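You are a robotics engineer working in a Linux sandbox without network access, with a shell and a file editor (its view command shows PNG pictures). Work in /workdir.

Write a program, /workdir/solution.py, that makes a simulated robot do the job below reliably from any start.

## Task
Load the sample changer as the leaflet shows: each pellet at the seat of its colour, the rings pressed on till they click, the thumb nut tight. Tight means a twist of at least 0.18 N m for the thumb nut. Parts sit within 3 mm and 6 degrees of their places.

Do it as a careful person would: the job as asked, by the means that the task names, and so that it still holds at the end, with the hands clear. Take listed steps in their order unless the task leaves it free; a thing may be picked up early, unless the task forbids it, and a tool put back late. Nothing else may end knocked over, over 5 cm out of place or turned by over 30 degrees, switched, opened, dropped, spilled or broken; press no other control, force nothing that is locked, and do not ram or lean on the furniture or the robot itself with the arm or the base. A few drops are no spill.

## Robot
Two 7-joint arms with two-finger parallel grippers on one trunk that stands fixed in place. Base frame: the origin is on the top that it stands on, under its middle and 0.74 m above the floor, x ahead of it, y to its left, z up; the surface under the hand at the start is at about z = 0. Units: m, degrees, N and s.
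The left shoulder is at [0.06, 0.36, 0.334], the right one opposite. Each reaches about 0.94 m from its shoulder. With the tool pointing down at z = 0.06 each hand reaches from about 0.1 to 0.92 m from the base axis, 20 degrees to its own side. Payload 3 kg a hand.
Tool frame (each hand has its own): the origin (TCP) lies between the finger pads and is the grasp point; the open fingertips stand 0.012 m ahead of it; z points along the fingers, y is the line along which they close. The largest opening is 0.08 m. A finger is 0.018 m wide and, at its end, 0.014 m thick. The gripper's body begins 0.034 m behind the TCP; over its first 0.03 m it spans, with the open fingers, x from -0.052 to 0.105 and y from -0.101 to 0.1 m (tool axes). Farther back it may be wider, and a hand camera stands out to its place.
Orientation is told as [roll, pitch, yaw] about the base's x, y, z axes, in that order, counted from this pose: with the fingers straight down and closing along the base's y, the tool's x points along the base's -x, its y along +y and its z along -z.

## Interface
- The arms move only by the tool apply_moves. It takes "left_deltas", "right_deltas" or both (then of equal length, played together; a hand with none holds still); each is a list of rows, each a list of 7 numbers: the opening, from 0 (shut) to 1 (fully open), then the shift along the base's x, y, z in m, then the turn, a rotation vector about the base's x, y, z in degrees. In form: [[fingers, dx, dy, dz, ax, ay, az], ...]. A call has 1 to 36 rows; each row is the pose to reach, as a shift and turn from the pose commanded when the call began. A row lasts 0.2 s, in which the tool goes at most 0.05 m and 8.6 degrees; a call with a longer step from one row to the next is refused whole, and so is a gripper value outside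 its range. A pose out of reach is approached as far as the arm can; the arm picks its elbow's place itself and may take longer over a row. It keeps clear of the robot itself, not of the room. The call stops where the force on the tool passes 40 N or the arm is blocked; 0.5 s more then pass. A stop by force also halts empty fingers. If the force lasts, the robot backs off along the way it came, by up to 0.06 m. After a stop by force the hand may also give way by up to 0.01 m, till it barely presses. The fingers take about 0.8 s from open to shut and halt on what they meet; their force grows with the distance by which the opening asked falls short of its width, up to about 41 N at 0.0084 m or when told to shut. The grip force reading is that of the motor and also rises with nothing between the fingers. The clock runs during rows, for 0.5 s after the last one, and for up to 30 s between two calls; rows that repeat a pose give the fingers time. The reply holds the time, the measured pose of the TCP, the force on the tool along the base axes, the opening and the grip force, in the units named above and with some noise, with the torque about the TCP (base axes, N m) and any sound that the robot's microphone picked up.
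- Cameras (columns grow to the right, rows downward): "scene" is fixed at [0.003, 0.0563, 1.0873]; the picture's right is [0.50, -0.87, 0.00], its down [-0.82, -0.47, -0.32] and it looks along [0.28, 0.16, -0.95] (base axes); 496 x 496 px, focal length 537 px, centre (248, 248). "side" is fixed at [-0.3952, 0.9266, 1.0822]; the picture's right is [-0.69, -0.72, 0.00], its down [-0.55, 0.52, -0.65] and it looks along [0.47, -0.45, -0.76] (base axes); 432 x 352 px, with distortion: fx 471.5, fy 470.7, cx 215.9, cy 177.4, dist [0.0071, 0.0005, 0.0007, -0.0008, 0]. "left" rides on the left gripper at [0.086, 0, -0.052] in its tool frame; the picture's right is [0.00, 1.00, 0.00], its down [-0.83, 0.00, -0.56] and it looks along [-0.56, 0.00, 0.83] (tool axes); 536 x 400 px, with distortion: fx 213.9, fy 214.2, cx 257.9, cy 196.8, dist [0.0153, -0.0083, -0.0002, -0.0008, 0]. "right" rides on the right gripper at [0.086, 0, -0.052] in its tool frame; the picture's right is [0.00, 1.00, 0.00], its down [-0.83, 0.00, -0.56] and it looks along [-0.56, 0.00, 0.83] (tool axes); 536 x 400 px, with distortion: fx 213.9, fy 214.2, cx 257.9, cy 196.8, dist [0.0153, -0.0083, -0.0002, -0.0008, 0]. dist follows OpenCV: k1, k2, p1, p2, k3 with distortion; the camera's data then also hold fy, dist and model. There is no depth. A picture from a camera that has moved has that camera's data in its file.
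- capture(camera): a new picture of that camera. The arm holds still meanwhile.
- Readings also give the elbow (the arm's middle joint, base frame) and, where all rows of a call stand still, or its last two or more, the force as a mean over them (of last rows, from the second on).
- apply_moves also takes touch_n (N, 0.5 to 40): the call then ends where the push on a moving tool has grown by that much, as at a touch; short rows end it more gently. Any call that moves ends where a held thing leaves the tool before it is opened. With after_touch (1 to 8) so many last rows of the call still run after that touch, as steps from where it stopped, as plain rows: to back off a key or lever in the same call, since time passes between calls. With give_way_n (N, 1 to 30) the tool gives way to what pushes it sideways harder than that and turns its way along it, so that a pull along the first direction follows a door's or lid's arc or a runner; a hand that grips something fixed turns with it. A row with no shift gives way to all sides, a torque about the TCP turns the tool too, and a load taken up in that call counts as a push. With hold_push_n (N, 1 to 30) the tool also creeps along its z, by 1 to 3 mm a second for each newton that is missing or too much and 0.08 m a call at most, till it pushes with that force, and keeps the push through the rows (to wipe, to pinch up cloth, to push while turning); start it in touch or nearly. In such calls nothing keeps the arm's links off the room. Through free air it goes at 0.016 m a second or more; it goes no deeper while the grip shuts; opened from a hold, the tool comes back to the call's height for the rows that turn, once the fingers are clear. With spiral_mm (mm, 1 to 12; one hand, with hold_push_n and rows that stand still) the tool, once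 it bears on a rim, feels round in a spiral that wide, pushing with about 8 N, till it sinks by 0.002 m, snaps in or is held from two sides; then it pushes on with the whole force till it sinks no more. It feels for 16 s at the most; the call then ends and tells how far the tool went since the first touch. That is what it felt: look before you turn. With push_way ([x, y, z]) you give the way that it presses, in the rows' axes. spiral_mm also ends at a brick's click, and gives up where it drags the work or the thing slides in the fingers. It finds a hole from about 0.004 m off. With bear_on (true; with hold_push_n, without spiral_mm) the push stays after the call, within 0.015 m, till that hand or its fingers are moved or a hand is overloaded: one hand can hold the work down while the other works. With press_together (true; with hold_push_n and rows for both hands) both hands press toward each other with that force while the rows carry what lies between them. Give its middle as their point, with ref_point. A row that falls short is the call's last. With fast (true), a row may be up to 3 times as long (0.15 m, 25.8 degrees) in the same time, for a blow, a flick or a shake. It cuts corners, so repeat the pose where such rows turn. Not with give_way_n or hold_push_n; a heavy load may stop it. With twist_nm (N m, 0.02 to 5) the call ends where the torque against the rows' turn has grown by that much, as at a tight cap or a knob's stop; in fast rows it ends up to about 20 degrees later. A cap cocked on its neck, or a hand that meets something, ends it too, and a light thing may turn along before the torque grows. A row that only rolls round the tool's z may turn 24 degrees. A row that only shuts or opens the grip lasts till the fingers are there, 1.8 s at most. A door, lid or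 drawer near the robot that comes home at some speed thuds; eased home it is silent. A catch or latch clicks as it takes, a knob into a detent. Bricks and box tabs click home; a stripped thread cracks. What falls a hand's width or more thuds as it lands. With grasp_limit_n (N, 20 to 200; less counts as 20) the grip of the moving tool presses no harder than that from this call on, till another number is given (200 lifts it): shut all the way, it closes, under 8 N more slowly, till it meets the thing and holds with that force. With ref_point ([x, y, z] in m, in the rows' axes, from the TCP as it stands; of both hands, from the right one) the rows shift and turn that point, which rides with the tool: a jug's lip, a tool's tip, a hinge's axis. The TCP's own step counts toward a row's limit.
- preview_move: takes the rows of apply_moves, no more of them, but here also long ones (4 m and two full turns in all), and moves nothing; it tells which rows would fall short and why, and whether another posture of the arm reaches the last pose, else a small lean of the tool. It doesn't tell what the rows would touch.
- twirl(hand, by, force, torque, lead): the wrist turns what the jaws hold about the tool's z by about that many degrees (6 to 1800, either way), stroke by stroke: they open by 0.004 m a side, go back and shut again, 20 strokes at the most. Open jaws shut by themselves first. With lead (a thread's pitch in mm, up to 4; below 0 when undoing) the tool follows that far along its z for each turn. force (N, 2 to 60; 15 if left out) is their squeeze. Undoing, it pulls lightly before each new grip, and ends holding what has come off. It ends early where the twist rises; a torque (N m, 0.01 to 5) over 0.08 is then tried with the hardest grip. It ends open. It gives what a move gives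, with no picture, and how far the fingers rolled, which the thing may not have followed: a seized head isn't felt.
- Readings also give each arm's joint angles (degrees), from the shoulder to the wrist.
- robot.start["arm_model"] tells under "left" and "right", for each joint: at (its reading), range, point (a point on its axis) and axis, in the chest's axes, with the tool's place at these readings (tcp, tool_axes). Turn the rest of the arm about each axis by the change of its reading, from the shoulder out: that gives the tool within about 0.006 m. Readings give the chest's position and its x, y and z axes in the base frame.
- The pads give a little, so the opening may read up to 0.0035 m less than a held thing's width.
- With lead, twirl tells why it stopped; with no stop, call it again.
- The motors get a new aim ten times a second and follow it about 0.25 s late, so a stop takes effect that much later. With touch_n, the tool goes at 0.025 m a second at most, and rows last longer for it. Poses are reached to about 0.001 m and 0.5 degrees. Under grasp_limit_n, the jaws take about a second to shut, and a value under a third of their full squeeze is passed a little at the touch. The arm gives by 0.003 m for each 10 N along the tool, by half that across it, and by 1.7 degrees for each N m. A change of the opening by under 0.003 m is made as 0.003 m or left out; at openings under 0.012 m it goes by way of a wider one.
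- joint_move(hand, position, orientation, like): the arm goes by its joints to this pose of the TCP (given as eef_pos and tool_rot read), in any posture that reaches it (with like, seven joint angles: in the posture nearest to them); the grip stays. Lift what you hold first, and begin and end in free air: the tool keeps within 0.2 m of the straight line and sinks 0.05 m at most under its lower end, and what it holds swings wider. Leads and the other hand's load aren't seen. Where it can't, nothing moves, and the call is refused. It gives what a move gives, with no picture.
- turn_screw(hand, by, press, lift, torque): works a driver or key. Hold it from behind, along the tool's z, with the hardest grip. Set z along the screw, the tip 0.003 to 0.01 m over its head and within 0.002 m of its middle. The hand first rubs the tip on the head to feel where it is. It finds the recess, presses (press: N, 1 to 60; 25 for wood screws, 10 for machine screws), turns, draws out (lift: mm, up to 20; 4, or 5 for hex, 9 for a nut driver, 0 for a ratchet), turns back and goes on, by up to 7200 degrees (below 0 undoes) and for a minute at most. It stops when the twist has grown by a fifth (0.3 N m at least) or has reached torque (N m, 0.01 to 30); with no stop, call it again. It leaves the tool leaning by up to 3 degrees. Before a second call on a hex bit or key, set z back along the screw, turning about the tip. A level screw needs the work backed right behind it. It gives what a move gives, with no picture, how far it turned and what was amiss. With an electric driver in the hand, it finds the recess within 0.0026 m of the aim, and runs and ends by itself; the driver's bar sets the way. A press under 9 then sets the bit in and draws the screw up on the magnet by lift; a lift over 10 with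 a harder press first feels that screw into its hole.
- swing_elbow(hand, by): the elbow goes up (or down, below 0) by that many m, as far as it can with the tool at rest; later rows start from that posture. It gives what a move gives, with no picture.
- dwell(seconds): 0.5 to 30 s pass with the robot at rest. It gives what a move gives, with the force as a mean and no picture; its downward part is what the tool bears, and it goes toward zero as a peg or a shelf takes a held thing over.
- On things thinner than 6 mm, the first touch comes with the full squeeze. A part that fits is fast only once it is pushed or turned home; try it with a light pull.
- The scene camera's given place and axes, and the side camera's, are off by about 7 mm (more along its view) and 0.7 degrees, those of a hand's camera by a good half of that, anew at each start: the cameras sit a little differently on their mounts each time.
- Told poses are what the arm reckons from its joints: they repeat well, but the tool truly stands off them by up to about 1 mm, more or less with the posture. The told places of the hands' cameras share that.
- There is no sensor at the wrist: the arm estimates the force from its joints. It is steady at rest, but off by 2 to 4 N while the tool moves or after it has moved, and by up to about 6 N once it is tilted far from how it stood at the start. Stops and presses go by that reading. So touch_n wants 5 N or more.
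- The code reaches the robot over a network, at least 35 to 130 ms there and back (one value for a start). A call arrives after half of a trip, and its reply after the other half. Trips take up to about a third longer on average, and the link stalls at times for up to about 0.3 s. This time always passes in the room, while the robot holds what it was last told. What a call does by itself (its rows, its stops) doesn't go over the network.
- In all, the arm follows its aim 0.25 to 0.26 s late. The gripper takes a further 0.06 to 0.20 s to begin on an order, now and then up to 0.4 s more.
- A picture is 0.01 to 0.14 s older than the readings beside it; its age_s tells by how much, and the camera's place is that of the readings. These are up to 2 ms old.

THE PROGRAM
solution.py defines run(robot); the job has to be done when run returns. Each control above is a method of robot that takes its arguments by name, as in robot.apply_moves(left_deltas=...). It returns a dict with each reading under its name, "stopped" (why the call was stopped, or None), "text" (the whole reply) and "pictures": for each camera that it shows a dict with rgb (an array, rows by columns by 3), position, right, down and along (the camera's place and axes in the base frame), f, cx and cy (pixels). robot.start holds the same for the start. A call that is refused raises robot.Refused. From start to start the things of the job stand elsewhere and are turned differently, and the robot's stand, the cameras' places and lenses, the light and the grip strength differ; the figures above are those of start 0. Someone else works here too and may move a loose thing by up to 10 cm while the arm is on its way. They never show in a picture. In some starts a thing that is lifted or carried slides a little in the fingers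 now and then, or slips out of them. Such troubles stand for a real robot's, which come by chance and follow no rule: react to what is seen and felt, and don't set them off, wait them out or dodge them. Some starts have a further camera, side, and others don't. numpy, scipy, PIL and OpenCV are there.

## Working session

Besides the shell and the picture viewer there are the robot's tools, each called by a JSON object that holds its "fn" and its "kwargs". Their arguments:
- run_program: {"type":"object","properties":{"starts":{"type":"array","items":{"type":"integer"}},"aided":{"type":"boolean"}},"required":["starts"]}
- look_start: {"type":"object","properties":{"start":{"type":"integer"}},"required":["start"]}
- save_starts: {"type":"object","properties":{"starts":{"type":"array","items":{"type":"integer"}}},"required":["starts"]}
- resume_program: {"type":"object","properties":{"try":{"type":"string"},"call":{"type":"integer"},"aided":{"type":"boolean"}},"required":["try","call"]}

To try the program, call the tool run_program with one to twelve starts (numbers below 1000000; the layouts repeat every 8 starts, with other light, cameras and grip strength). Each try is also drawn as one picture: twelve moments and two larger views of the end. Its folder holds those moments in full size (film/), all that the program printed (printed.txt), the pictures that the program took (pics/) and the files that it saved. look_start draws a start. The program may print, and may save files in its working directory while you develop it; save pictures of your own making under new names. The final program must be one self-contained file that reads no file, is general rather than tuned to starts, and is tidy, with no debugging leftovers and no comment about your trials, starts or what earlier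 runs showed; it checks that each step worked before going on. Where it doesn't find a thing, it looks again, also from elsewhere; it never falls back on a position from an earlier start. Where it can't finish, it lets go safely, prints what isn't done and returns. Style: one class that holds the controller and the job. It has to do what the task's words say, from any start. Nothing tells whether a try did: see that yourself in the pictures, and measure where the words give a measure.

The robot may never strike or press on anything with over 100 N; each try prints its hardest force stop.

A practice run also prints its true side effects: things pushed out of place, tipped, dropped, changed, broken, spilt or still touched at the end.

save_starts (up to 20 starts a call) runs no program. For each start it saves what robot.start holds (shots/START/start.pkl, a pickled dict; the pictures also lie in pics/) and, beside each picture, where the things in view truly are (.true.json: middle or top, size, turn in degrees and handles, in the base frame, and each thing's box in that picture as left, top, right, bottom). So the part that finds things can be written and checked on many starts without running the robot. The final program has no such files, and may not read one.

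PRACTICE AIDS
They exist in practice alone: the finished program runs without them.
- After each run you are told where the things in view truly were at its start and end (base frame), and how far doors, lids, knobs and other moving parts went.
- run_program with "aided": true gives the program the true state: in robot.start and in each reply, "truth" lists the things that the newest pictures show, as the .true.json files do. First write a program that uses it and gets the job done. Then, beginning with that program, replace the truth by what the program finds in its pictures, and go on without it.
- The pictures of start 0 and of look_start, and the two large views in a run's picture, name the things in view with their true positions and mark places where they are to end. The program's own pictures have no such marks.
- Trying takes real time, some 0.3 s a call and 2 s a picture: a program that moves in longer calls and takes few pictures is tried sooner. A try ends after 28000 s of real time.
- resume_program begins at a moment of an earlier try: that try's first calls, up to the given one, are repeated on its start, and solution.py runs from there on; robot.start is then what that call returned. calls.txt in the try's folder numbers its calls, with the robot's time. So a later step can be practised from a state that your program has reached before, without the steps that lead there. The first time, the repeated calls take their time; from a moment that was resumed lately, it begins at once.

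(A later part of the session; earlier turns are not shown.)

{"fn": "run_program", "kwargs": {"starts": [300,301,302,303,304,305,306,307,308,309,310,311]}}

```text
start 300: the program ran to its end; ended at 1103 s after 576 calls; force stops 0; side effects: none; picture: runs/038_start300/film.png
truly, at the start (base frame, m): sample changer middle [0.348, 0.238, 0.046], turned -139.0 degrees; sample cup middle [0.324, 0.447, 0.01], turned -103.0 degrees; blue pellet middle [0.55, 0.386, 0.012], turned -129.0 degrees; sample cup middle [0.435, 0.411, 0.01], turned -136.0 degrees; red pellet middle [0.652, 0.523, 0.012], turned -129.0 degrees; sample cup middle [0.418, 0.55, 0.01], turned -113.0 degrees; green pellet middle [0.508, 0.346, 0.012], turned -129.0 degrees; sample cup middle [0.5, 0.589, 0.01], turned -120.0 degrees; yellow pellet middle [0.622, 0.474, 0.012], turned -129.0 degrees; sample cup middle [0.604, 0.604, 0.01], turned -123.0 degrees; purple pellet middle [0.58, 0.435, 0.012], turned -129.0 degrees; white spacer middle [0.264, 0.087, 0.017], turned -128.0 degrees; dust cover middle [0.18, -0.031, 0.009], turned -138.0 degrees; snap ring middle [0.134, 0.221, 0.008], turned 154.0 degrees; snap ring middle [0.228, 0.156, 0.008], turned 127.0 degrees; snap ring middle [0.042, 0.201, 0.008], turned 149.0 degrees
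truly, at the end (base frame, m): sample changer middle [0.348, 0.239, 0.046], turned -139.0 degrees; sample cup middle [0.308, 0.284, 0.04], turned -136.0 degrees; blue pellet middle [0.309, 0.285, 0.052], turned 3.0 degrees; sample cup middle [0.354, 0.178, 0.04], turned 171.0 degrees; red pellet middle [0.293, 0.215, 0.052], turned -7.0 degrees; sample cup middle [0.38, 0.29, 0.04], turned -116.0 degrees; green pellet middle [0.354, 0.178, 0.052], turned -161.0 degrees; sample cup middle [0.292, 0.215, 0.04], turned -33.0 degrees; yellow pellet middle [0.407, 0.224, 0.052], turned 162.0 degrees; sample cup middle [0.408, 0.224, 0.04], turned 171.0 degrees; purple pellet middle [0.38, 0.29, 0.052], turned -87.0 degrees; white spacer middle [0.348, 0.239, 0.047], turned -128.0 degrees; dust cover middle [0.349, 0.239, 0.073], turned -144.0 degrees; snap ring middle [0.38, 0.29, 0.052], turned 105.0 degrees; snap ring middle [0.308, 0.284, 0.052], turned 124.0 degrees; snap ring middle [0.292, 0.215, 0.052], turned 150.0 degrees
The sample changer is loaded and the thumb nut is tight.
calls 576 real 1519 cpu 107

start 301: the program ran to its end; ended at 1179 s after 607 calls; force stops 0; side effects: none; picture: runs/038_start301/film.png
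truly, at the start (base frame, m): sample changer middle [0.335, -0.251, 0.046], turned -47.0 degrees; sample cup middle [0.149, -0.243, 0.01], turned -61.0 degrees; blue pellet middle [0.206, 0.034, 0.012], turned -27.0 degrees; sample cup middle [0.099, -0.168, 0.01], turned -22.0 degrees; red pellet middle [0.05, 0.105, 0.012], turned -27.0 degrees; sample cup middle [0.088, -0.058, 0.01], turned -13.0 degrees; green pellet middle [0.254, 0.001, 0.012], turned -27.0 degrees; sample cup middle [-0.014, -0.136, 0.01], turned -18.0 degrees; yellow pellet middle [0.105, 0.086, 0.012], turned -27.0 degrees; sample cup middle [-0.072, -0.08, 0.01], turned -75.0 degrees; purple pellet middle [0.152, 0.053, 0.012], turned -27.0 degrees; white spacer middle [0.524, -0.278, 0.017], turned -67.0 degrees; dust cover middle [0.61, -0.383, 0.009], turned -43.0 degrees; snap ring middle [0.463, -0.342, 0.008], turned -148.0 degrees; snap ring middle [0.323, -0.455, 0.008], turned -109.0 degrees; snap ring middle [0.426, -0.489, 0.008], turned -123.0 degrees
truly, at the end (base frame, m): sample changer middle [0.335, -0.25, 0.046], turned -47.0 degrees; sample cup middle [0.29, -0.292, 0.04], turned 87.0 degrees; blue pellet middle [0.29, -0.292, 0.052], turned -29.0 degrees; sample cup middle [0.36, -0.306, 0.04], turned 26.0 degrees; red pellet middle [0.36, -0.306, 0.052], turned 91.0 degrees; sample cup middle [0.347, -0.191, 0.04], turned 46.0 degrees; green pellet middle [0.395, -0.244, 0.052], turned -38.0 degrees; sample cup middle [0.282, -0.221, 0.04], turned 122.0 degrees; yellow pellet middle [0.347, -0.191, 0.052], turned 88.0 degrees; sample cup middle [0.395, -0.243, 0.04], turned 95.0 degrees; purple pellet middle [0.283, -0.221, 0.052], turned -23.0 degrees; white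 spacer middle [0.336, -0.251, 0.047], turned -79.0 degrees; dust cover middle [0.336, -0.25, 0.073], turned -65.0 degrees; snap ring middle [0.347, -0.191, 0.052], turned -145.0 degrees; snap ring middle [0.282, -0.221, 0.052], turned -55.0 degrees; snap ring middle [0.395, -0.243, 0.052], turned -67.0 degrees
The sample changer is loaded and the thumb nut is tight.
calls 607 real 1568 cpu 122

start 302: the program ran to its end; ended at 1233 s after 639 calls; force stops 0; side effects: none; picture: runs/038_start302/film.png
truly, at the start (base frame, m): sample changer middle [0.296, 0.249, 0.046], turned -131.0 degrees; sample cup middle [0.464, 0.345, 0.01], turned -169.0 degrees; blue pellet middle [0.533, 0.243, 0.012], turned -135.0 degrees; sample cup middle [0.388, 0.384, 0.01], turned -155.0 degrees; red pellet middle [0.647, 0.37, 0.012], turned -135.0 degrees; sample cup middle [0.315, 0.51, 0.01], turned -135.0 degrees; green pellet middle [0.487, 0.208, 0.012], turned -135.0 degrees; sample cup middle [0.409, 0.556, 0.01], turned -150.0 degrees; yellow pellet middle [0.613, 0.324, 0.012], turned -135.0 degrees; sample cup middle [0.503, 0.668, 0.01], turned -112.0 degrees; purple pellet middle [0.567, 0.289, 0.012], turned -135.0 degrees; white spacer middle [0.214, 0.13, 0.017], turned -130.0 degrees; dust cover middle [0.238, -0.098, 0.009], turned -111.0 degrees; snap ring middle [0.182, 0.334, 0.008], turned 119.0 degrees; snap ring middle [0.113, 0.196, 0.008], turned 161.0 degrees; snap ring middle [0.123, 0.099, 0.008], turned 165.0 degrees
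truly, at the end (base frame, m): sample changer middle [0.302, 0.246, 0.046], turned -122.0 degrees; sample cup middle [0.362, 0.25, 0.04], turned -168.0 degrees; blue pellet middle [0.252, 0.278, 0.052], turned -82.0 degrees; sample cup middle [0.325, 0.19, 0.04], turned 172.0 degrees; red pellet middle [0.256, 0.207, 0.052], turned -94.0 degrees; sample cup middle [0.251, 0.278, 0.04], turned 153.0 degrees; green pellet middle [0.325, 0.19, 0.052], turned -114.0 degrees; sample cup middle [0.256, 0.207, 0.04], turned -25.0 degrees; yellow pellet middle [0.362, 0.25, 0.052], turned -49.0 degrees; sample cup middle [0.318, 0.304, 0.04], turned -54.0 degrees; purple pellet middle [0.318, 0.304, 0.052], turned 67.0 degrees; white spacer middle [0.302, 0.246, 0.047], turned -135.0 degrees; dust cover middle [0.302, 0.246, 0.073], turned -100.0 degrees; snap ring middle [0.251, 0.278, 0.052], turned -160.0 degrees; snap ring middle [0.318, 0.304, 0.052], turned 118.0 degrees; snap ring middle [0.256, 0.207, 0.052], turned 135.0 degrees
Setback: the cup isn't where it was seen.
The sample changer is loaded and the thumb nut is tight.
calls 639 real 1780 cpu 178

start 303: the program ran to its end; ended at 1190 s after 581 calls; force stops 0; side effects: none; picture: runs/038_start303/film.png
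truly, at the start (base frame, m): sample changer middle [0.348, 0.199, 0.046], turned -141.0 degrees; sample cup middle [0.255, 0.374, 0.01], turned -160.0 degrees; blue pellet middle [0.513, 0.342, 0.012], turned -151.0 degrees; sample cup middle [0.41, 0.447, 0.01], turned -167.0 degrees; red pellet middle [0.658, 0.433, 0.012], turned -151.0 degrees; sample cup middle [0.362, 0.541, 0.01], turned -122.0 degrees; green pellet middle [0.46, 0.321, 0.012], turned -151.0 degrees; sample cup middle [0.531, 0.533, 0.01], turned -110.0 degrees; yellow pellet middle [0.613, 0.398, 0.012], turned -151.0 degrees; sample cup middle [0.598, 0.591, 0.01], turned -100.0 degrees; purple pellet middle [0.559, 0.377, 0.012], turned -151.0 degrees; white spacer middle [0.218, 0.14, 0.017], turned -150.0 degrees; dust cover middle [0.268, -0.038, 0.009], turned -135.0 degrees; snap ring middle [0.148, 0.251, 0.008], turned 173.0 degrees; snap ring middle [0.16, 0.105, 0.008], turned 113.0 degrees; snap ring middle [0.128, 0.007, 0.008], turned 143.0 degrees
truly, at the end (base frame, m): sample changer middle [0.348, 0.199, 0.046], turned -141.0 degrees; sample cup middle [0.31, 0.246, 0.04], turned -164.0 degrees; blue pellet middle [0.31, 0.246, 0.052], turned -53.0 degrees; sample cup middle [0.351, 0.138, 0.04], turned 67.0 degrees; red pellet middle [0.291, 0.177, 0.052], turned -3.0 degrees; sample cup middle [0.292, 0.177, 0.04], turned -142.0 degrees; green pellet middle [0.352, 0.138, 0.052], turned -151.0 degrees; sample cup middle [0.407, 0.183, 0.04], turned -166.0 degrees; yellow pellet middle [0.407, 0.183, 0.052], turned -159.0 degrees; sample cup middle [0.381, 0.25, 0.04], turned 177.0 degrees; purple pellet middle [0.381, 0.25, 0.052], turned -115.0 degrees; white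 spacer middle [0.348, 0.2, 0.047], turned -158.0 degrees; dust cover middle [0.348, 0.2, 0.073], turned -130.0 degrees; snap ring middle [0.407, 0.183, 0.052], turned 154.0 degrees; snap ring middle [0.31, 0.246, 0.052], turned 99.0 degrees; snap ring middle [0.381, 0.25, 0.052], turned 51.0 degrees
Setback: the ring isn't where it was seen.
The sample changer is loaded and the thumb nut is tight.
calls 581 real 1800 cpu 117

start 304: the program ran to its end; ended at 2620 s after 1230 calls; force stops 0; side effects: none; picture: runs/038_start304/film.png
truly, at the start (base frame, m): sample changer middle [0.237, 0.25, 0.046], turned -103.0 degrees; sample cup middle [0.214, 0.411, 0.01], turned -94.0 degrees; blue pellet middle [0.404, 0.387, 0.012], turned -91.0 degrees; sample cup middle [0.136, 0.476, 0.01], turned -80.0 degrees; red pellet middle [0.397, 0.558, 0.012], turned -91.0 degrees; sample cup middle [0.295, 0.576, 0.01], turned -92.0 degrees; green pellet middle [0.395, 0.33, 0.012], turned -91.0 degrees; sample cup middle [0.336, 0.642, 0.01], turned -117.0 degrees; yellow pellet middle [0.405, 0.501, 0.012], turned -91.0 degrees; sample cup middle [0.243, 0.707, 0.01], turned -108.0 degrees; purple pellet middle [0.396, 0.444, 0.012], turned -91.0 degrees; white spacer middle [0.416, 0.149, 0.017], turned -103.0 degrees; dust cover middle [0.425, -0.055, 0.009], turned -74.0 degrees; snap ring middle [0.088, 0.202, 0.008], turned 167.0 degrees; snap ring middle [0.26, -0.012, 0.008], turned -179.0 degrees; snap ring middle [0.085, 0.046, 0.008], turned 169.0 degrees
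truly, at the end (base frame, m): sample changer middle [0.237, 0.25, 0.046], turned -103.0 degrees; sample cup middle [0.232, 0.31, 0.04], turned -104.0 degrees; blue pellet middle [0.178, 0.264, 0.052], turned -18.0 degrees; sample cup middle [0.179, 0.264, 0.04], turned 31.0 degrees; red pellet middle [0.206, 0.196, 0.052], turned -26.0 degrees; sample cup middle [0.206, 0.197, 0.04], turned 169.0 degrees; green pellet middle [0.277, 0.203, 0.052], turned -98.0 degrees; sample cup middle [0.277, 0.203, 0.04], turned -41.0 degrees; yellow pellet middle [0.293, 0.273, 0.052], turned 17.0 degrees; sample cup middle [0.293, 0.274, 0.04], turned -3.0 degrees; purple pellet middle [0.232, 0.31, 0.052], turned 150.0 degrees; white spacer middle [0.237, 0.25, 0.047], turned -36.0 degrees; dust cover middle [0.237, 0.25, 0.073], turned -32.0 degrees; snap ring middle [0.206, 0.197, 0.052], turned -140.0 degrees; snap ring middle [0.232, 0.31, 0.052], turned -156.0 degrees; snap ring middle [0.293, 0.274, 0.052], turned -177.0 degrees
Setback: the cup wasn't caught.
Setback: the cup isn't where it was seen.
Setback: no hand can get at the cup.
Setback: no hand can get at the stray cup.
Setback: the lost cup isn't to be seen.
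Setback: no hand can get at the cup.
Setback: no hand can get at the stray cup.
Setback: the lost cup isn't to be seen.
Setback: no hand can get at the cup.
Setback: no hand can get at the stray cup.
Setback: the lost cup isn't to be seen.
Setback: no hand can get at the cup.
Setback: no hand can get at the cup.
Setback: no hand can get at the cup.
Setback: no hand can get at the stray cup.
Setback: the lost cup isn't to be seen.
Setback: no hand can get at the cup.
The sample changer is loaded and the thumb nut is tight.
calls 1230 real 3305 cpu 701

start 305: the program ran to its end; ended at 1089 s after 579 calls; force stops 0; side effects: none; picture: runs/038_start305/film.png
truly, at the start (base frame, m): sample changer middle [0.3, -0.263, 0.046], turned -59.0 degrees; sample cup middle [0.135, -0.211, 0.01], turned -50.0 degrees; blue pellet middle [0.262, 0.008, 0.012], turned -43.0 degrees; sample cup middle [0.136, -0.039, 0.01], turned -31.0 degrees; red pellet middle [0.131, 0.118, 0.012], turned -43.0 degrees; sample cup middle [0.076, -0.122, 0.01], turned -68.0 degrees; green pellet middle [0.298, -0.037, 0.012], turned -43.0 degrees; sample cup middle [0.024, -0.193, 0.01], turned -48.0 degrees; yellow pellet middle [0.178, 0.085, 0.012], turned -43.0 degrees; sample cup middle [-0.055, -0.071, 0.01], turned -56.0 degrees; purple pellet middle [0.214, 0.04, 0.012], turned -43.0 degrees; white spacer middle [0.457, -0.324, 0.017], turned -50.0 degrees; dust cover middle [0.601, -0.368, 0.009], turned -36.0 degrees; snap ring middle [0.332, -0.446, 0.008], turned -132.0 degrees; snap ring middle [0.433, -0.453, 0.008], turned -155.0 degrees; snap ring middle [0.467, -0.554, 0.008], turned -157.0 degrees
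truly, at the end (base frame, m): sample changer middle [0.299, -0.263, 0.046], turned -59.0 degrees; sample cup middle [0.36, -0.267, 0.04], turned 46.0 degrees; blue pellet middle [0.248, -0.294, 0.052], turned -138.0 degrees; sample cup middle [0.314, -0.321, 0.04], turned 98.0 degrees; red pellet middle [0.314, -0.321, 0.052], turned 36.0 degrees; sample cup middle [0.254, -0.223, 0.04], turned -25.0 degrees; green pellet middle [0.36, -0.267, 0.052], turned -47.0 degrees; sample cup middle [0.323, -0.206, 0.04], turned -91.0 degrees; yellow pellet middle [0.322, -0.206, 0.052], turned -7.0 degrees; sample cup middle [0.248, -0.294, 0.04], turned 33.0 degrees; purple pellet middle [0.254, -0.223, 0.052], turned -50.0 degrees; white spacer middle [0.3, -0.263, 0.047], turned -60.0 degrees; dust cover middle [0.3, -0.262, 0.073], turned -159.0 degrees; snap ring middle [0.248, -0.294, 0.052], turned -74.0 degrees; snap ring middle [0.36, -0.267, 0.052], turned -122.0 degrees; snap ring middle [0.314, -0.321, 0.052], turned 75.0 degrees
The sample changer is loaded and the thumb nut is tight.
calls 579 real 1514 cpu 102

start 306: the program ran to its end; ended at 1102 s after 573 calls; force stops 0; side effects: none; picture: runs/038_start306/film.png
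truly, at the start (base frame, m): sample changer middle [0.345, 0.223, 0.046], turned -144.0 degrees; sample cup middle [0.279, 0.385, 0.01], turned -133.0 degrees; blue pellet middle [0.555, 0.409, 0.012], turned -142.0 degrees; sample cup middle [0.351, 0.442, 0.01], turned -100.0 degrees; red pellet middle [0.685, 0.52, 0.012], turned -142.0 degrees; sample cup middle [0.458, 0.541, 0.01], turned -124.0 degrees; green pellet middle [0.505, 0.38, 0.012], turned -142.0 degrees; sample cup middle [0.469, 0.46, 0.01], turned -114.0 degrees; yellow pellet middle [0.645, 0.479, 0.012], turned -142.0 degrees; sample cup middle [0.548, 0.665, 0.01], turned -141.0 degrees; purple pellet middle [0.595, 0.45, 0.012], turned -142.0 degrees; white spacer middle [0.283, 0.095, 0.017], turned -148.0 degrees; dust cover middle [0.176, -0.028, 0.009], turned -135.0 degrees; snap ring middle [0.148, 0.212, 0.008], turned 163.0 degrees; snap ring middle [0.228, 0.133, 0.008], turned 149.0 degrees; snap ring middle [0.096, 0.124, 0.008], turned 114.0 degrees
truly, at the end (base frame, m): sample changer middle [0.345, 0.223, 0.046], turned -144.0 degrees; sample cup middle [0.31, 0.272, 0.04], turned -145.0 degrees; blue pellet middle [0.309, 0.272, 0.052], turned -14.0 degrees; sample cup middle [0.287, 0.205, 0.04], turned -177.0 degrees; red pellet middle [0.287, 0.205, 0.052], turned -24.0 degrees; sample cup middle [0.345, 0.163, 0.04], turned 167.0 degrees; green pellet middle [0.345, 0.163, 0.052], turned 177.0 degrees; sample cup middle [0.403, 0.205, 0.04], turned -159.0 degrees; yellow pellet middle [0.403, 0.205, 0.052], turned 139.0 degrees; sample cup middle [0.381, 0.273, 0.04], turned 124.0 degrees; purple pellet middle [0.382, 0.272, 0.052], turned 176.0 degrees; white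 spacer middle [0.345, 0.224, 0.047], turned -148.0 degrees; dust cover middle [0.345, 0.223, 0.073], turned -142.0 degrees; snap ring middle [0.31, 0.272, 0.052], turned 117.0 degrees; snap ring middle [0.381, 0.273, 0.052], turned 177.0 degrees; snap ring middle [0.345, 0.163, 0.052], turned 84.0 degrees
The sample changer is loaded and the thumb nut is tight.
calls 573 real 1602 cpu 103

start 307: the program ran to its end; ended at 1104 s after 580 calls; force stops 0; side effects: none; picture: runs/038_start307/film.png
truly, at the start (base frame, m): sample changer middle [0.348, 0.215, 0.046], turned -120.0 degrees; sample cup middle [0.28, 0.397, 0.01], turned -170.0 degrees; blue pellet middle [0.537, 0.409, 0.012], turned -142.0 degrees; sample cup middle [0.368, 0.418, 0.01], turned -110.0 degrees; red pellet middle [0.667, 0.52, 0.012], turned -142.0 degrees; sample cup middle [0.427, 0.513, 0.01], turned -105.0 degrees; green pellet middle [0.487, 0.38, 0.012], turned -142.0 degrees; sample cup middle [0.479, 0.578, 0.01], turned -146.0 degrees; yellow pellet middle [0.627, 0.478, 0.012], turned -142.0 degrees; sample cup middle [0.557, 0.664, 0.01], turned -112.0 degrees; purple pellet middle [0.577, 0.45, 0.012], turned -142.0 degrees; white spacer middle [0.301, 0.054, 0.017], turned -119.0 degrees; dust cover middle [0.244, -0.068, 0.009], turned -134.0 degrees; snap ring middle [0.202, 0.324, 0.008], turned 155.0 degrees; snap ring middle [0.186, 0.132, 0.008], turned 100.0 degrees; snap ring middle [0.008, 0.15, 0.008], turned 147.0 degrees
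truly, at the end (base frame, m): sample changer middle [0.348, 0.215, 0.046], turned -120.0 degrees; sample cup middle [0.294, 0.246, 0.04], turned -170.0 degrees; blue pellet middle [0.295, 0.245, 0.052], turned -69.0 degrees; sample cup middle [0.303, 0.174, 0.04], turned -174.0 degrees; red pellet middle [0.302, 0.174, 0.052], turned -136.0 degrees; sample cup middle [0.361, 0.275, 0.04], turned -97.0 degrees; green pellet middle [0.373, 0.159, 0.052], turned 72.0 degrees; sample cup middle [0.373, 0.159, 0.04], turned 151.0 degrees; yellow pellet middle [0.408, 0.222, 0.052], turned -177.0 degrees; sample cup middle [0.408, 0.222, 0.04], turned -176.0 degrees; purple pellet middle [0.361, 0.275, 0.052], turned -14.0 degrees; white spacer middle [0.348, 0.216, 0.047], turned -104.0 degrees; dust cover middle [0.348, 0.216, 0.073], turned -129.0 degrees; snap ring middle [0.408, 0.222, 0.052], turned 153.0 degrees; snap ring middle [0.361, 0.275, 0.052], turned 78.0 degrees; snap ring middle [0.373, 0.159, 0.052], turned -165.0 degrees
Setback: the spacer isn't where it was seen.
The sample changer is loaded and the thumb nut is tight.
calls 580 real 1568 cpu 113

start 308: the program ran to its end; ended at 1073 s after 564 calls; force stops 0; side effects: none; picture: runs/038_start308/film.png
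truly, at the start (base frame, m): sample changer middle [0.348, 0.238, 0.046], turned -139.0 degrees; sample cup middle [0.324, 0.447, 0.01], turned -103.0 degrees; blue pellet middle [0.55, 0.386, 0.012], turned -129.0 degrees; sample cup middle [0.435, 0.411, 0.01], turned -136.0 degrees; red pellet middle [0.652, 0.523, 0.012], turned -129.0 degrees; sample cup middle [0.418, 0.55, 0.01], turned -113.0 degrees; green pellet middle [0.508, 0.346, 0.012], turned -129.0 degrees; sample cup middle [0.5, 0.589, 0.01], turned -120.0 degrees; yellow pellet middle [0.622, 0.474, 0.012], turned -129.0 degrees; sample cup middle [0.604, 0.604, 0.01], turned -123.0 degrees; purple pellet middle [0.58, 0.435, 0.012], turned -129.0 degrees; white spacer middle [0.264, 0.087, 0.017], turned -128.0 degrees; dust cover middle [0.18, -0.031, 0.009], turned -138.0 degrees; snap ring middle [0.134, 0.221, 0.008], turned 154.0 degrees; snap ring middle [0.228, 0.156, 0.008], turned 127.0 degrees; snap ring middle [0.042, 0.201, 0.008], turned 149.0 degrees
truly, at the end (base frame, m): sample changer middle [0.348, 0.239, 0.046], turned -139.0 degrees; sample cup middle [0.408, 0.224, 0.04], turned -148.0 degrees; blue pellet middle [0.309, 0.285, 0.052], turned 2.0 degrees; sample cup middle [0.352, 0.178, 0.04], turned -161.0 degrees; red pellet middle [0.292, 0.215, 0.052], turned -11.0 degrees; sample cup middle [0.292, 0.214, 0.04], turned -28.0 degrees; green pellet middle [0.353, 0.178, 0.052], turned -99.0 degrees; sample cup middle [0.309, 0.285, 0.04], turned -9.0 degrees; yellow pellet middle [0.407, 0.224, 0.052], turned -150.0 degrees; sample cup middle [0.38, 0.291, 0.04], turned 145.0 degrees; purple pellet middle [0.381, 0.291, 0.052], turned -111.0 degrees; white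 spacer middle [0.348, 0.238, 0.047], turned -128.0 degrees; dust cover middle [0.348, 0.239, 0.073], turned -139.0 degrees; snap ring middle [0.352, 0.178, 0.052], turned 106.0 degrees; snap ring middle [0.292, 0.214, 0.052], turned 123.0 degrees; snap ring middle [0.408, 0.224, 0.052], turned 76.0 degrees
The sample changer is loaded and the thumb nut is tight.
calls 564 real 1477 cpu 110

start 309: the program ran to its end; ended at 1146 s after 590 calls; force stops 0; side effects: none; picture: runs/038_start309/film.png
truly, at the start (base frame, m): sample changer middle [0.335, -0.251, 0.046], turned -47.0 degrees; sample cup middle [0.149, -0.243, 0.01], turned -61.0 degrees; blue pellet middle [0.206, 0.034, 0.012], turned -27.0 degrees; sample cup middle [0.099, -0.168, 0.01], turned -22.0 degrees; red pellet middle [0.05, 0.105, 0.012], turned -27.0 degrees; sample cup middle [0.088, -0.058, 0.01], turned -13.0 degrees; green pellet middle [0.254, 0.001, 0.012], turned -27.0 degrees; sample cup middle [-0.014, -0.136, 0.01], turned -18.0 degrees; yellow pellet middle [0.105, 0.086, 0.012], turned -27.0 degrees; sample cup middle [-0.072, -0.08, 0.01], turned -75.0 degrees; purple pellet middle [0.152, 0.053, 0.012], turned -27.0 degrees; white spacer middle [0.524, -0.278, 0.017], turned -67.0 degrees; dust cover middle [0.61, -0.383, 0.009], turned -43.0 degrees; snap ring middle [0.463, -0.342, 0.008], turned -148.0 degrees; snap ring middle [0.323, -0.455, 0.008], turned -109.0 degrees; snap ring middle [0.426, -0.489, 0.008], turned -123.0 degrees
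truly, at the end (base frame, m): sample changer middle [0.335, -0.251, 0.046], turned -47.0 degrees; sample cup middle [0.361, -0.306, 0.04], turned -92.0 degrees; blue pellet middle [0.29, -0.291, 0.052], turned -20.0 degrees; sample cup middle [0.29, -0.292, 0.04], turned 10.0 degrees; red pellet middle [0.36, -0.306, 0.052], turned 93.0 degrees; sample cup middle [0.282, -0.221, 0.04], turned 147.0 degrees; green pellet middle [0.396, -0.243, 0.052], turned -27.0 degrees; sample cup middle [0.348, -0.191, 0.04], turned 72.0 degrees; yellow pellet middle [0.347, -0.191, 0.052], turned 89.0 degrees; sample cup middle [0.396, -0.244, 0.04], turned -46.0 degrees; purple pellet middle [0.283, -0.221, 0.052], turned -22.0 degrees; white spacer middle [0.335, -0.251, 0.047], turned -78.0 degrees; dust cover middle [0.335, -0.25, 0.073], turned -65.0 degrees; snap ring middle [0.396, -0.244, 0.052], turned -143.0 degrees; snap ring middle [0.282, -0.221, 0.052], turned -54.0 degrees; snap ring middle [0.29, -0.292, 0.052], turned 115.0 degrees
Setback: the cup isn't where it was seen.
The sample changer is loaded and the thumb nut is tight.
calls 590 real 1583 cpu 120

start 310: the program ran to its end; ended at 1600 s after 795 calls; force stops 0; side effects: none; picture: runs/038_start310/film.png
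truly, at the start (base frame, m): sample changer middle [0.296, 0.249, 0.046], turned -131.0 degrees; sample cup middle [0.464, 0.345, 0.01], turned -169.0 degrees; blue pellet middle [0.533, 0.243, 0.012], turned -135.0 degrees; sample cup middle [0.388, 0.384, 0.01], turned -155.0 degrees; red pellet middle [0.647, 0.37, 0.012], turned -135.0 degrees; sample cup middle [0.315, 0.51, 0.01], turned -135.0 degrees; green pellet middle [0.487, 0.208, 0.012], turned -135.0 degrees; sample cup middle [0.409, 0.556, 0.01], turned -150.0 degrees; yellow pellet middle [0.613, 0.324, 0.012], turned -135.0 degrees; sample cup middle [0.503, 0.668, 0.01], turned -112.0 degrees; purple pellet middle [0.567, 0.289, 0.012], turned -135.0 degrees; white spacer middle [0.214, 0.13, 0.017], turned -130.0 degrees; dust cover middle [0.238, -0.098, 0.009], turned -111.0 degrees; snap ring middle [0.182, 0.334, 0.008], turned 119.0 degrees; snap ring middle [0.113, 0.196, 0.008], turned 161.0 degrees; snap ring middle [0.123, 0.099, 0.008], turned 165.0 degrees
truly, at the end (base frame, m): sample changer middle [0.305, 0.244, 0.046], turned -129.0 degrees; sample cup middle [0.326, 0.3, 0.04], turned -21.0 degrees; blue pellet middle [0.258, 0.281, 0.052], turned -91.0 degrees; sample cup middle [0.257, 0.281, 0.04], turned 1.0 degrees; red pellet middle [0.255, 0.21, 0.052], turned 15.0 degrees; sample cup middle [0.32, 0.185, 0.04], turned -175.0 degrees; green pellet middle [0.32, 0.186, 0.052], turned -119.0 degrees; sample cup middle [0.254, 0.21, 0.04], turned 6.0 degrees; yellow pellet middle [0.364, 0.241, 0.052], turned -166.0 degrees; sample cup middle [0.365, 0.241, 0.04], turned -128.0 degrees; purple pellet middle [0.326, 0.3, 0.052], turned -105.0 degrees; white spacer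 middle [0.304, 0.244, 0.047], turned -135.0 degrees; dust cover middle [0.305, 0.243, 0.073], turned 138.0 degrees; snap ring middle [0.326, 0.3, 0.052], turned 129.0 degrees; snap ring middle [0.254, 0.21, 0.052], turned 161.0 degrees; snap ring middle [0.257, 0.281, 0.052], turned 152.0 degrees
Setback: the cup slipped out of the fingers.
Setback: the cup slipped out of the fingers.
Setback: the pellet isn't where it was seen.
Setback: the cover slipped out of the fingers.
The sample changer is loaded and the thumb nut is tight.
calls 795 real 2259 cpu 279

start 311: the program ran to its end; ended at 1031 s after 536 calls; force stops 0; side effects: none; picture: runs/038_start311/film.png
truly, at the start (base frame, m): sample changer middle [0.348, 0.199, 0.046], turned -141.0 degrees; sample cup middle [0.255, 0.374, 0.01], turned -160.0 degrees; blue pellet middle [0.513, 0.342, 0.012], turned -151.0 degrees; sample cup middle [0.41, 0.447, 0.01], turned -167.0 degrees; red pellet middle [0.658, 0.433, 0.012], turned -151.0 degrees; sample cup middle [0.362, 0.541, 0.01], turned -122.0 degrees; green pellet middle [0.46, 0.321, 0.012], turned -151.0 degrees; sample cup middle [0.531, 0.533, 0.01], turned -110.0 degrees; yellow pellet middle [0.613, 0.398, 0.012], turned -151.0 degrees; sample cup middle [0.598, 0.591, 0.01], turned -100.0 degrees; purple pellet middle [0.559, 0.377, 0.012], turned -151.0 degrees; white spacer middle [0.218, 0.14, 0.017], turned -150.0 degrees; dust cover middle [0.268, -0.038, 0.009], turned -135.0 degrees; snap ring middle [0.148, 0.251, 0.008], turned 173.0 degrees; snap ring middle [0.16, 0.105, 0.008], turned 113.0 degrees; snap ring middle [0.128, 0.007, 0.008], turned 143.0 degrees
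truly, at the end (base frame, m): sample changer middle [0.348, 0.199, 0.046], turned -141.0 degrees; sample cup middle [0.31, 0.247, 0.04], turned 170.0 degrees; blue pellet middle [0.31, 0.247, 0.052], turned 19.0 degrees; sample cup middle [0.382, 0.25, 0.04], turned 158.0 degrees; red pellet middle [0.291, 0.178, 0.052], turned -124.0 degrees; sample cup middle [0.291, 0.177, 0.04], turned -167.0 degrees; green pellet middle [0.351, 0.139, 0.052], turned 118.0 degrees; sample cup middle [0.351, 0.138, 0.04], turned -164.0 degrees; yellow pellet middle [0.407, 0.184, 0.052], turned -169.0 degrees; sample cup middle [0.407, 0.184, 0.04], turned -147.0 degrees; purple pellet middle [0.381, 0.25, 0.052], turned -128.0 degrees; white spacer middle [0.348, 0.2, 0.047], turned -158.0 degrees; dust cover middle [0.348, 0.2, 0.073], turned -130.0 degrees; snap ring middle [0.382, 0.25, 0.052], turned -126.0 degrees; snap ring middle [0.291, 0.177, 0.052], turned 105.0 degrees; snap ring middle [0.351, 0.138, 0.052], turned 74.0 degrees
The sample changer is loaded and the thumb nut is tight.
calls 536 real 1447 cpu 104
```

```bash
cd /workdir && cat lg.sh && grep -v '^   #' runs/038_start304/log.txt | grep -v '^ = \(look\|fit_changer\|fit_part\|route\|measure\)' | cut -c1-260 | sed -n 1,130p
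```

```text
#!/bin/bash
grep -E "^(!|> (re|se|ta|pl|pr|ti|sl|la|make_r)| = find_stray|Traceback|[A-Z][a-z]+Error)" runs/$1*/log.txt | sed -E 's/\(\(view.*-> //; s/lie=\[ *([^ ]+ +[^ ]+ +[^ ]+)[^]]*\]/\1/; s/^(> (rescue|take)) .*/\1/; s/ cpu.*//; s/kind=//; s/(\.[0-9]{3})[0-9]+/\1/g; s/ +/ /g; s/= find_stray//' | cut -c1-140 | tr '\n' '|' | sed 's/|> recover/\n> recover/g' | head -${2:-14}
> survey ()
> look_elsewhere (0.33)
> look_elsewhere (0.33)
> look_elsewhere (0.33)
> look_elsewhere (0.33)
> look_elsewhere (0.33)
> look_elsewhere (0.33)
 = take_stock (view) scene {'cup': 4, 'pellet': 5, 'ring': 5, 'spacer': 1, 'cover': 1, 'nut': 1}
 = take_stock (view) side {'cup': 5, 'pellet': 5, 'ring': 5, 'spacer': 1, 'cover': 1, 'nut': 1}
 = take_stock (view14) scene {'cup': 5, 'pellet': 5, 'ring': 5, 'spacer': 1, 'cover': 1, 'nut': 1}
 = take_stock (view15) side {'cup': 5, 'pellet': 5, 'ring': 5, 'spacer': 1, 'cover': 1, 'nut': 1}
 = take_stock (view29) scene {'cup': 5, 'pellet': 5, 'ring': 5, 'spacer': 1, 'cover': 1, 'nut': 1}
 = take_stock (view30) side {'cup': 5, 'pellet': 5, 'ring': 5, 'spacer': 1, 'cover': 1, 'nut': 1}
 = take_stock (view) right {'cup': 5, 'pellet': 5, 'ring': 5, 'spacer': 1, 'cover': 1, 'nut': 1}
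 = take_stock (view) left {'cup': 5, 'pellet': 5, 'ring': 5, 'spacer': 1, 'cover': 1, 'nut': 1}
 = take_stock (view5) left {'cup': 5, 'pellet': 5, 'ring': 5, 'spacer': 1, 'cover': 1, 'nut': 1}
 = take_stock (view9) right {'cup': 5, 'pellet': 5, 'ring': 5, 'spacer': 1, 'cover': 1, 'nut': 1}
 = take_stock (view13) left {'cup': 5, 'pellet': 5, 'ring': 5, 'spacer': 1, 'cover': 1, 'nut': 1}
 = take_stock (view18) right {'cup': 5, 'pellet': 5, 'ring': 5, 'spacer': 1, 'cover': 1, 'nut': 1}
 = take_stock (view23) left {'cup': 5, 'pellet': 5, 'ring': 5, 'spacer': 1, 'cover': 1, 'nut': 1}
 = take_stock (view28) left {'cup': 5, 'pellet': 5, 'ring': 5, 'spacer': 1, 'cover': 1, 'nut': 1}
> calibrate_hand (left)
     cal [ 0.0035  0.0053 -0.0055 -0.0096  0.0023  0.0005]
 = calibrate (left, (view34, view38, view41, view47)) -> [ 0.2369  0.25    0.4052 -0.    ] cpu0.1
 = take_stock (view47) left {'cup': 5, 'pellet': 5, 'ring': 5, 'spacer': 1, 'cover': 1, 'nut': 1}
> calibrate_hand (right)
> make_way (right, arr(2, 7))
> make_way (right, arr(2, 7))
> make_way (right, arr(2, 7))
> make_way (right, arr(2, 7))
     cal [ 0.003  -0.0027  0.0007 -0.0076 -0.003   0.0014]
 = calibrate (right, (view56, view59, view63, view68)) -> [ 0.237   0.2497  0.3994 -0.    ] cpu0.1
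 = take_stock (view68) right {'cup': 5, 'pellet': 5, 'ring': 5, 'spacer': 1, 'cover': 1, 'nut': 1}
 = table {yaw=0 axes=[[ 1. -0.  0.] [ 0.  1.  0.] [ 0.  0.  1.]] centre=[0.35 0.25 0.  ]} leaflet {foot=[0.4849 0.3591 0.    ] axes=[[ 1.     -0.0094  0.    ] [ 0.0094  1.      0.    ] [ 0.      0.      1.    ]]} changer {pose=[ 0.237   0.2497  0.3994 -0.    ]
      {kind=pellet colour=green foot=[0.3953 0.3303 0.006 ] score=0.2219 missed=0 error=0.002298}
      {kind=pellet colour=red foot=[0.3977 0.5614 0.006 ] score=0.1963 missed=0 error=0.004603}
      {kind=pellet colour=purple foot=[0.3962 0.4448 0.006 ] score=0.2192 missed=0 error=0.003232}
      {kind=pellet colour=blue foot=[0.4041 0.3877 0.006 ] score=0.2149 missed=0 error=0.002781}
      {kind=pellet colour=yellow foot=[0.4042 0.5023 0.006 ] score=0.2052 missed=0 error=0.003865}
      {kind=nut colour=black foot=[ 0.2759 -0.2202  0.    ] score=0.06319 missed=0 error=0.01137}
      {kind=spacer colour=grey foot=[0.4184 0.1601 0.    ] score=0.2232 missed=0 error=0.01069}
      {kind=ring colour=black foot=[ 0.0878  0.2016 -0.    ] score=0.2653 missed=0 error=0.002671}
      {kind=ring colour=black foot=[ 0.2635 -0.0021  0.    ] score=0.2082 missed=0 error=0.01002}
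      {kind=cover colour=grey foot=[ 0.4211 -0.052   0.    ] score=0.1776 missed=0 error=0.01077}
      {kind=ring colour=black foot=[ 0.2072 -0.1701  0.    ] score=0.1756 missed=0 error=0.01184}
      {kind=ring colour=black foot=[ 0.1787 -0.0438  0.    ] score=0.2109 missed=0 error=0.009999}
      {kind=ring colour=black foot=[0.0861 0.046  0.    ] score=0.2005 missed=0 error=0.003366}
      {kind=cup colour=grey foot=[ 0.2131  0.4121 -0.    ] score=0.03813 missed=0 error=0.003042}
      {kind=cup colour=grey foot=[0.2983 0.5706 0.    ] score=0.1829 missed=0 error=0.01066}
      {kind=cup colour=grey foot=[0.3342 0.6348 0.    ] score=0.1531 missed=0 error=0.01098}
      {kind=cup colour=grey foot=[0.2418 0.697  0.    ] score=0.1738 missed=0 error=0.01069}
      {kind=cup colour=grey foot=[0.1429 0.4692 0.    ] score=0.2097 missed=0 error=0.009979}
state 68
 = choose (cup, (0, 1, 2, 3, 4)) -> (left, {kind=cup colour=grey foot=[0.2418 0.697  0.    ] score=0.1738 missed=0 error=0.01069}, [ 0.      0.     -0.0185  0.    ], 0) cpu1.2
> take (left, {kind=cup colour=grey foot=[0.2418 0.697  0.    ] score=0.1738 missed=0 error=0.01069}, [ 0.      0.     -0.0185  0.    ], 0)
 = take_stock (view73) left {'cup': 5, 'pellet': 5, 'ring': 5, 'spacer': 1, 'cover': 1, 'nut': 1}
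 = take_stock (view77) left {'cup': 5, 'pellet': 5, 'ring': 5, 'spacer': 1, 'cover': 1, 'nut': 1}
> place (left)
> make_way (left, arr(2, 7))
 = inspect (view99, cup) -> [0.2925 0.2737 0.0294] cpu0.0
state 99
 = choose (cup, (1, 2, 3, 4)) -> (left, {kind=cup colour=grey foot=[0.3359 0.6428 0.    ] score=0.1083 missed=0 error=0.002156}, [ 0.      0.     -0.0185  0.    ], 4) cpu0.8
> take (left, {kind=cup colour=grey foot=[0.3359 0.6428 0.    ] score=0.1083 missed=0 error=0.002156}, [ 0.      0.     -0.0185  0.    ], 4)
 = take_stock (view106) left {'cup': 4, 'pellet': 5, 'ring': 5, 'spacer': 1, 'cover': 1, 'nut': 1}
> place (left)
 = inspect (view125, cup) -> [0.2767 0.204  0.0294] cpu0.0
state 125
> make_room ({kind=cup colour=grey foot=[0.1429 0.4692 0.    ] score=0.2097 missed=0 error=0.009979})
 = make_room  -> False cpu2.5
 = choose (cup, (1, 2, 3)) -> (left, {kind=cup colour=grey foot=[0.1429 0.4692 0.    ] score=0.2097 missed=0 error=0.009979}, [ 0.0054  0.     -0.0206 -0.9425], 3) cpu7.4
> take (left, {kind=cup colour=grey foot=[0.1429 0.4692 0.    ] score=0.2097 missed=0 error=0.009979}, [ 0.0054  0.     -0.0206 -0.9425], 3)
 = take_stock (view133) left {'cup': 3, 'pellet': 5, 'ring': 5, 'spacer': 1, 'cover': 1, 'nut': 1}
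 = take_stock (view137) left {'cup': 3, 'pellet': 5, 'ring': 5, 'spacer': 1, 'cover': 1, 'nut': 1}
! take the cup wasn't caught
state 144
> make_room ({kind=cup colour=grey foot=[ 0.1371  0.4761 -0.0001] score=0.2681 missed=0 error=0.001807})
 = make_room  -> False cpu0.0
 = choose (cup, (1, 2, 3)) -> (left, {kind=cup colour=grey foot=[ 0.1371  0.4761 -0.0001] score=0.2681 missed=0 error=0.001807}, [ 0.011   0.     -0.018  -0.7854], 3) cpu4.7
> take (left, {kind=cup colour=grey foot=[ 0.1371  0.4761 -0.0001] score=0.2681 missed=0 error=0.001807}, [ 0.011   0.     -0.018  -0.7854], 3)
 = take_stock (view149) left {'cup': 4, 'pellet': 5, 'ring': 5, 'spacer': 1, 'cover': 1, 'nut': 1}
! take the cup isn't where it was seen
state 149
> make_room ({kind=cup colour=grey foot=[ 0.1056  0.4552 -0.    ] score=0.2535 missed=0 error=0.001861})
 = make_room  -> False cpu0.0
! choose no hand can get at the cup
> recover ()
> look_at ([ 0.1056  0.4552 -0.    ], ())
> look_elsewhere ()
> look_at ([ 0.1056  0.4552 -0.    ], (view153))
> look_elsewhere ()
 = find_stray ((view153, view156), cup) -> {kind=cup lie=[0.1043 0.4549 0.0088 3.0343 0.0028 0.0895] axis=[ 0.0589 -0.1057 -0.9927] tilt=3.02 base=-0.003584 score=0.8962} cpu0.6
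> rescue ({kind=cup colour=grey place=[ 0.1056  0.4552 -0.    ] duds=[]}, {kind=cup lie=[0.1043 0.4549 0.0088 3.0343 0.0028 0.0895] axis=[ 0.0589 -0.1057 -0.9927] tilt=3.02 base=-0.003584 score=0.8962}, (view153, view156), 1)
! rescue no hand can get at the stray cup
! recover no hand can get at the stray cup
> recover ()
> look_at ([ 0.1056  0.4552 -0.    ], ())
> look_elsewhere ()
> look_at ([ 0.1056  0.4552 -0.    ], (view163))
> look_elsewhere ()
 = find_stray ((view163, view166), cup) -> {kind=cup lie=[ 0.183   0.2918  0.058   2.5216 -0.0045 -0.014 ] axis=[-0.0111 -0.581  -0.8138] tilt=2.521 base=0.03826 score=0.5651} cpu1.0
> look_at ([0.183  0.2918 0.058 ], (view166))
> make_way (right, arr(2, 7))
 = find_stray ((view166, view172), cup) -> None cpu1.0
> look_at ([0.183  0.2918 0.058 ], (view166, view172))
> make_way (right, arr(2, 7))
 = find_stray ((view166, view172, view177), cup) -> None cpu1.5
> look_elsewhere ()
 = find_stray ((view180), cup) -> {kind=cup lie=[ 0.2451  0.3125  0.067   2.1513 -1.3644  0.0504] axis=[-0.2689 -0.4917 -0.8282] tilt=2.547 base=0.04752 score=0.8455} cpu0.3
> look_at ([0.2451 0.3125 0.067 ], ())
> make_way (right, arr(2, 7))
> look_at ([0.2451 0.3125 0.067 ], (view184))
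> make_way (right, arr(2, 7))
 = find_stray ((view184, view188), cup) -> None cpu0.9
> look_at ([0.2451 0.3125 0.067 ], (view184, view188))
> make_way (right, arr(2, 7))
 = find_stray ((view184, view188, view192), cup) -> None cpu1.3
> look_elsewhere ()
 = find_stray ((view196), cup) -> {kind=cup lie=[ 0.4669 -0.0093  0.0197  0.0105 -1.4786  0.0109] axis=[-0.9957 -0.0138  0.0921] tilt=1.479 base=-0.001185 score=0.4368} cpu0.3
> look_at ([ 0.4669 -0.0093  0.0197], ())
> look_at ([ 0.4669 -0.0093  0.0197], (view200))
 = find_stray ((view200, view204), cup) -> None cpu0.7
> look_at ([ 0.4669 -0.0093  0.0197], (view200, view204))
 = find_stray ((view200, view204, view208), cup) -> None cpu1.0
> look_elsewhere ()
 = find_stray ((view211), cup) -> {kind=cup lie=[ 0.374   0.5813  0.0192 -0.0115  1.4224  0.012 ] axis=[0.9889 0.0152 0.1478] tilt=1.422 base=-0.00203 score=0.4283} cpu0.3
> look_at ([0.374  0.5813 0.0192], ())
> look_at ([0.374  0.5813 0.0192], (view216))
 = find_stray ((view216, view220), cup) -> None cpu0.6
> look_at ([0.374  0.5813 0.0192], (view216, view220))
 = find_stray ((view216, view220, view224), cup) -> {kind=cup lie=[ 0.3794  0.486   0.0217 -0.0005  1.7661  0.0013] axis=[ 0.981   0.0011 -0.1941] tilt=1.766 base=9.281e-05 score=0.43} cpu0.9
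```

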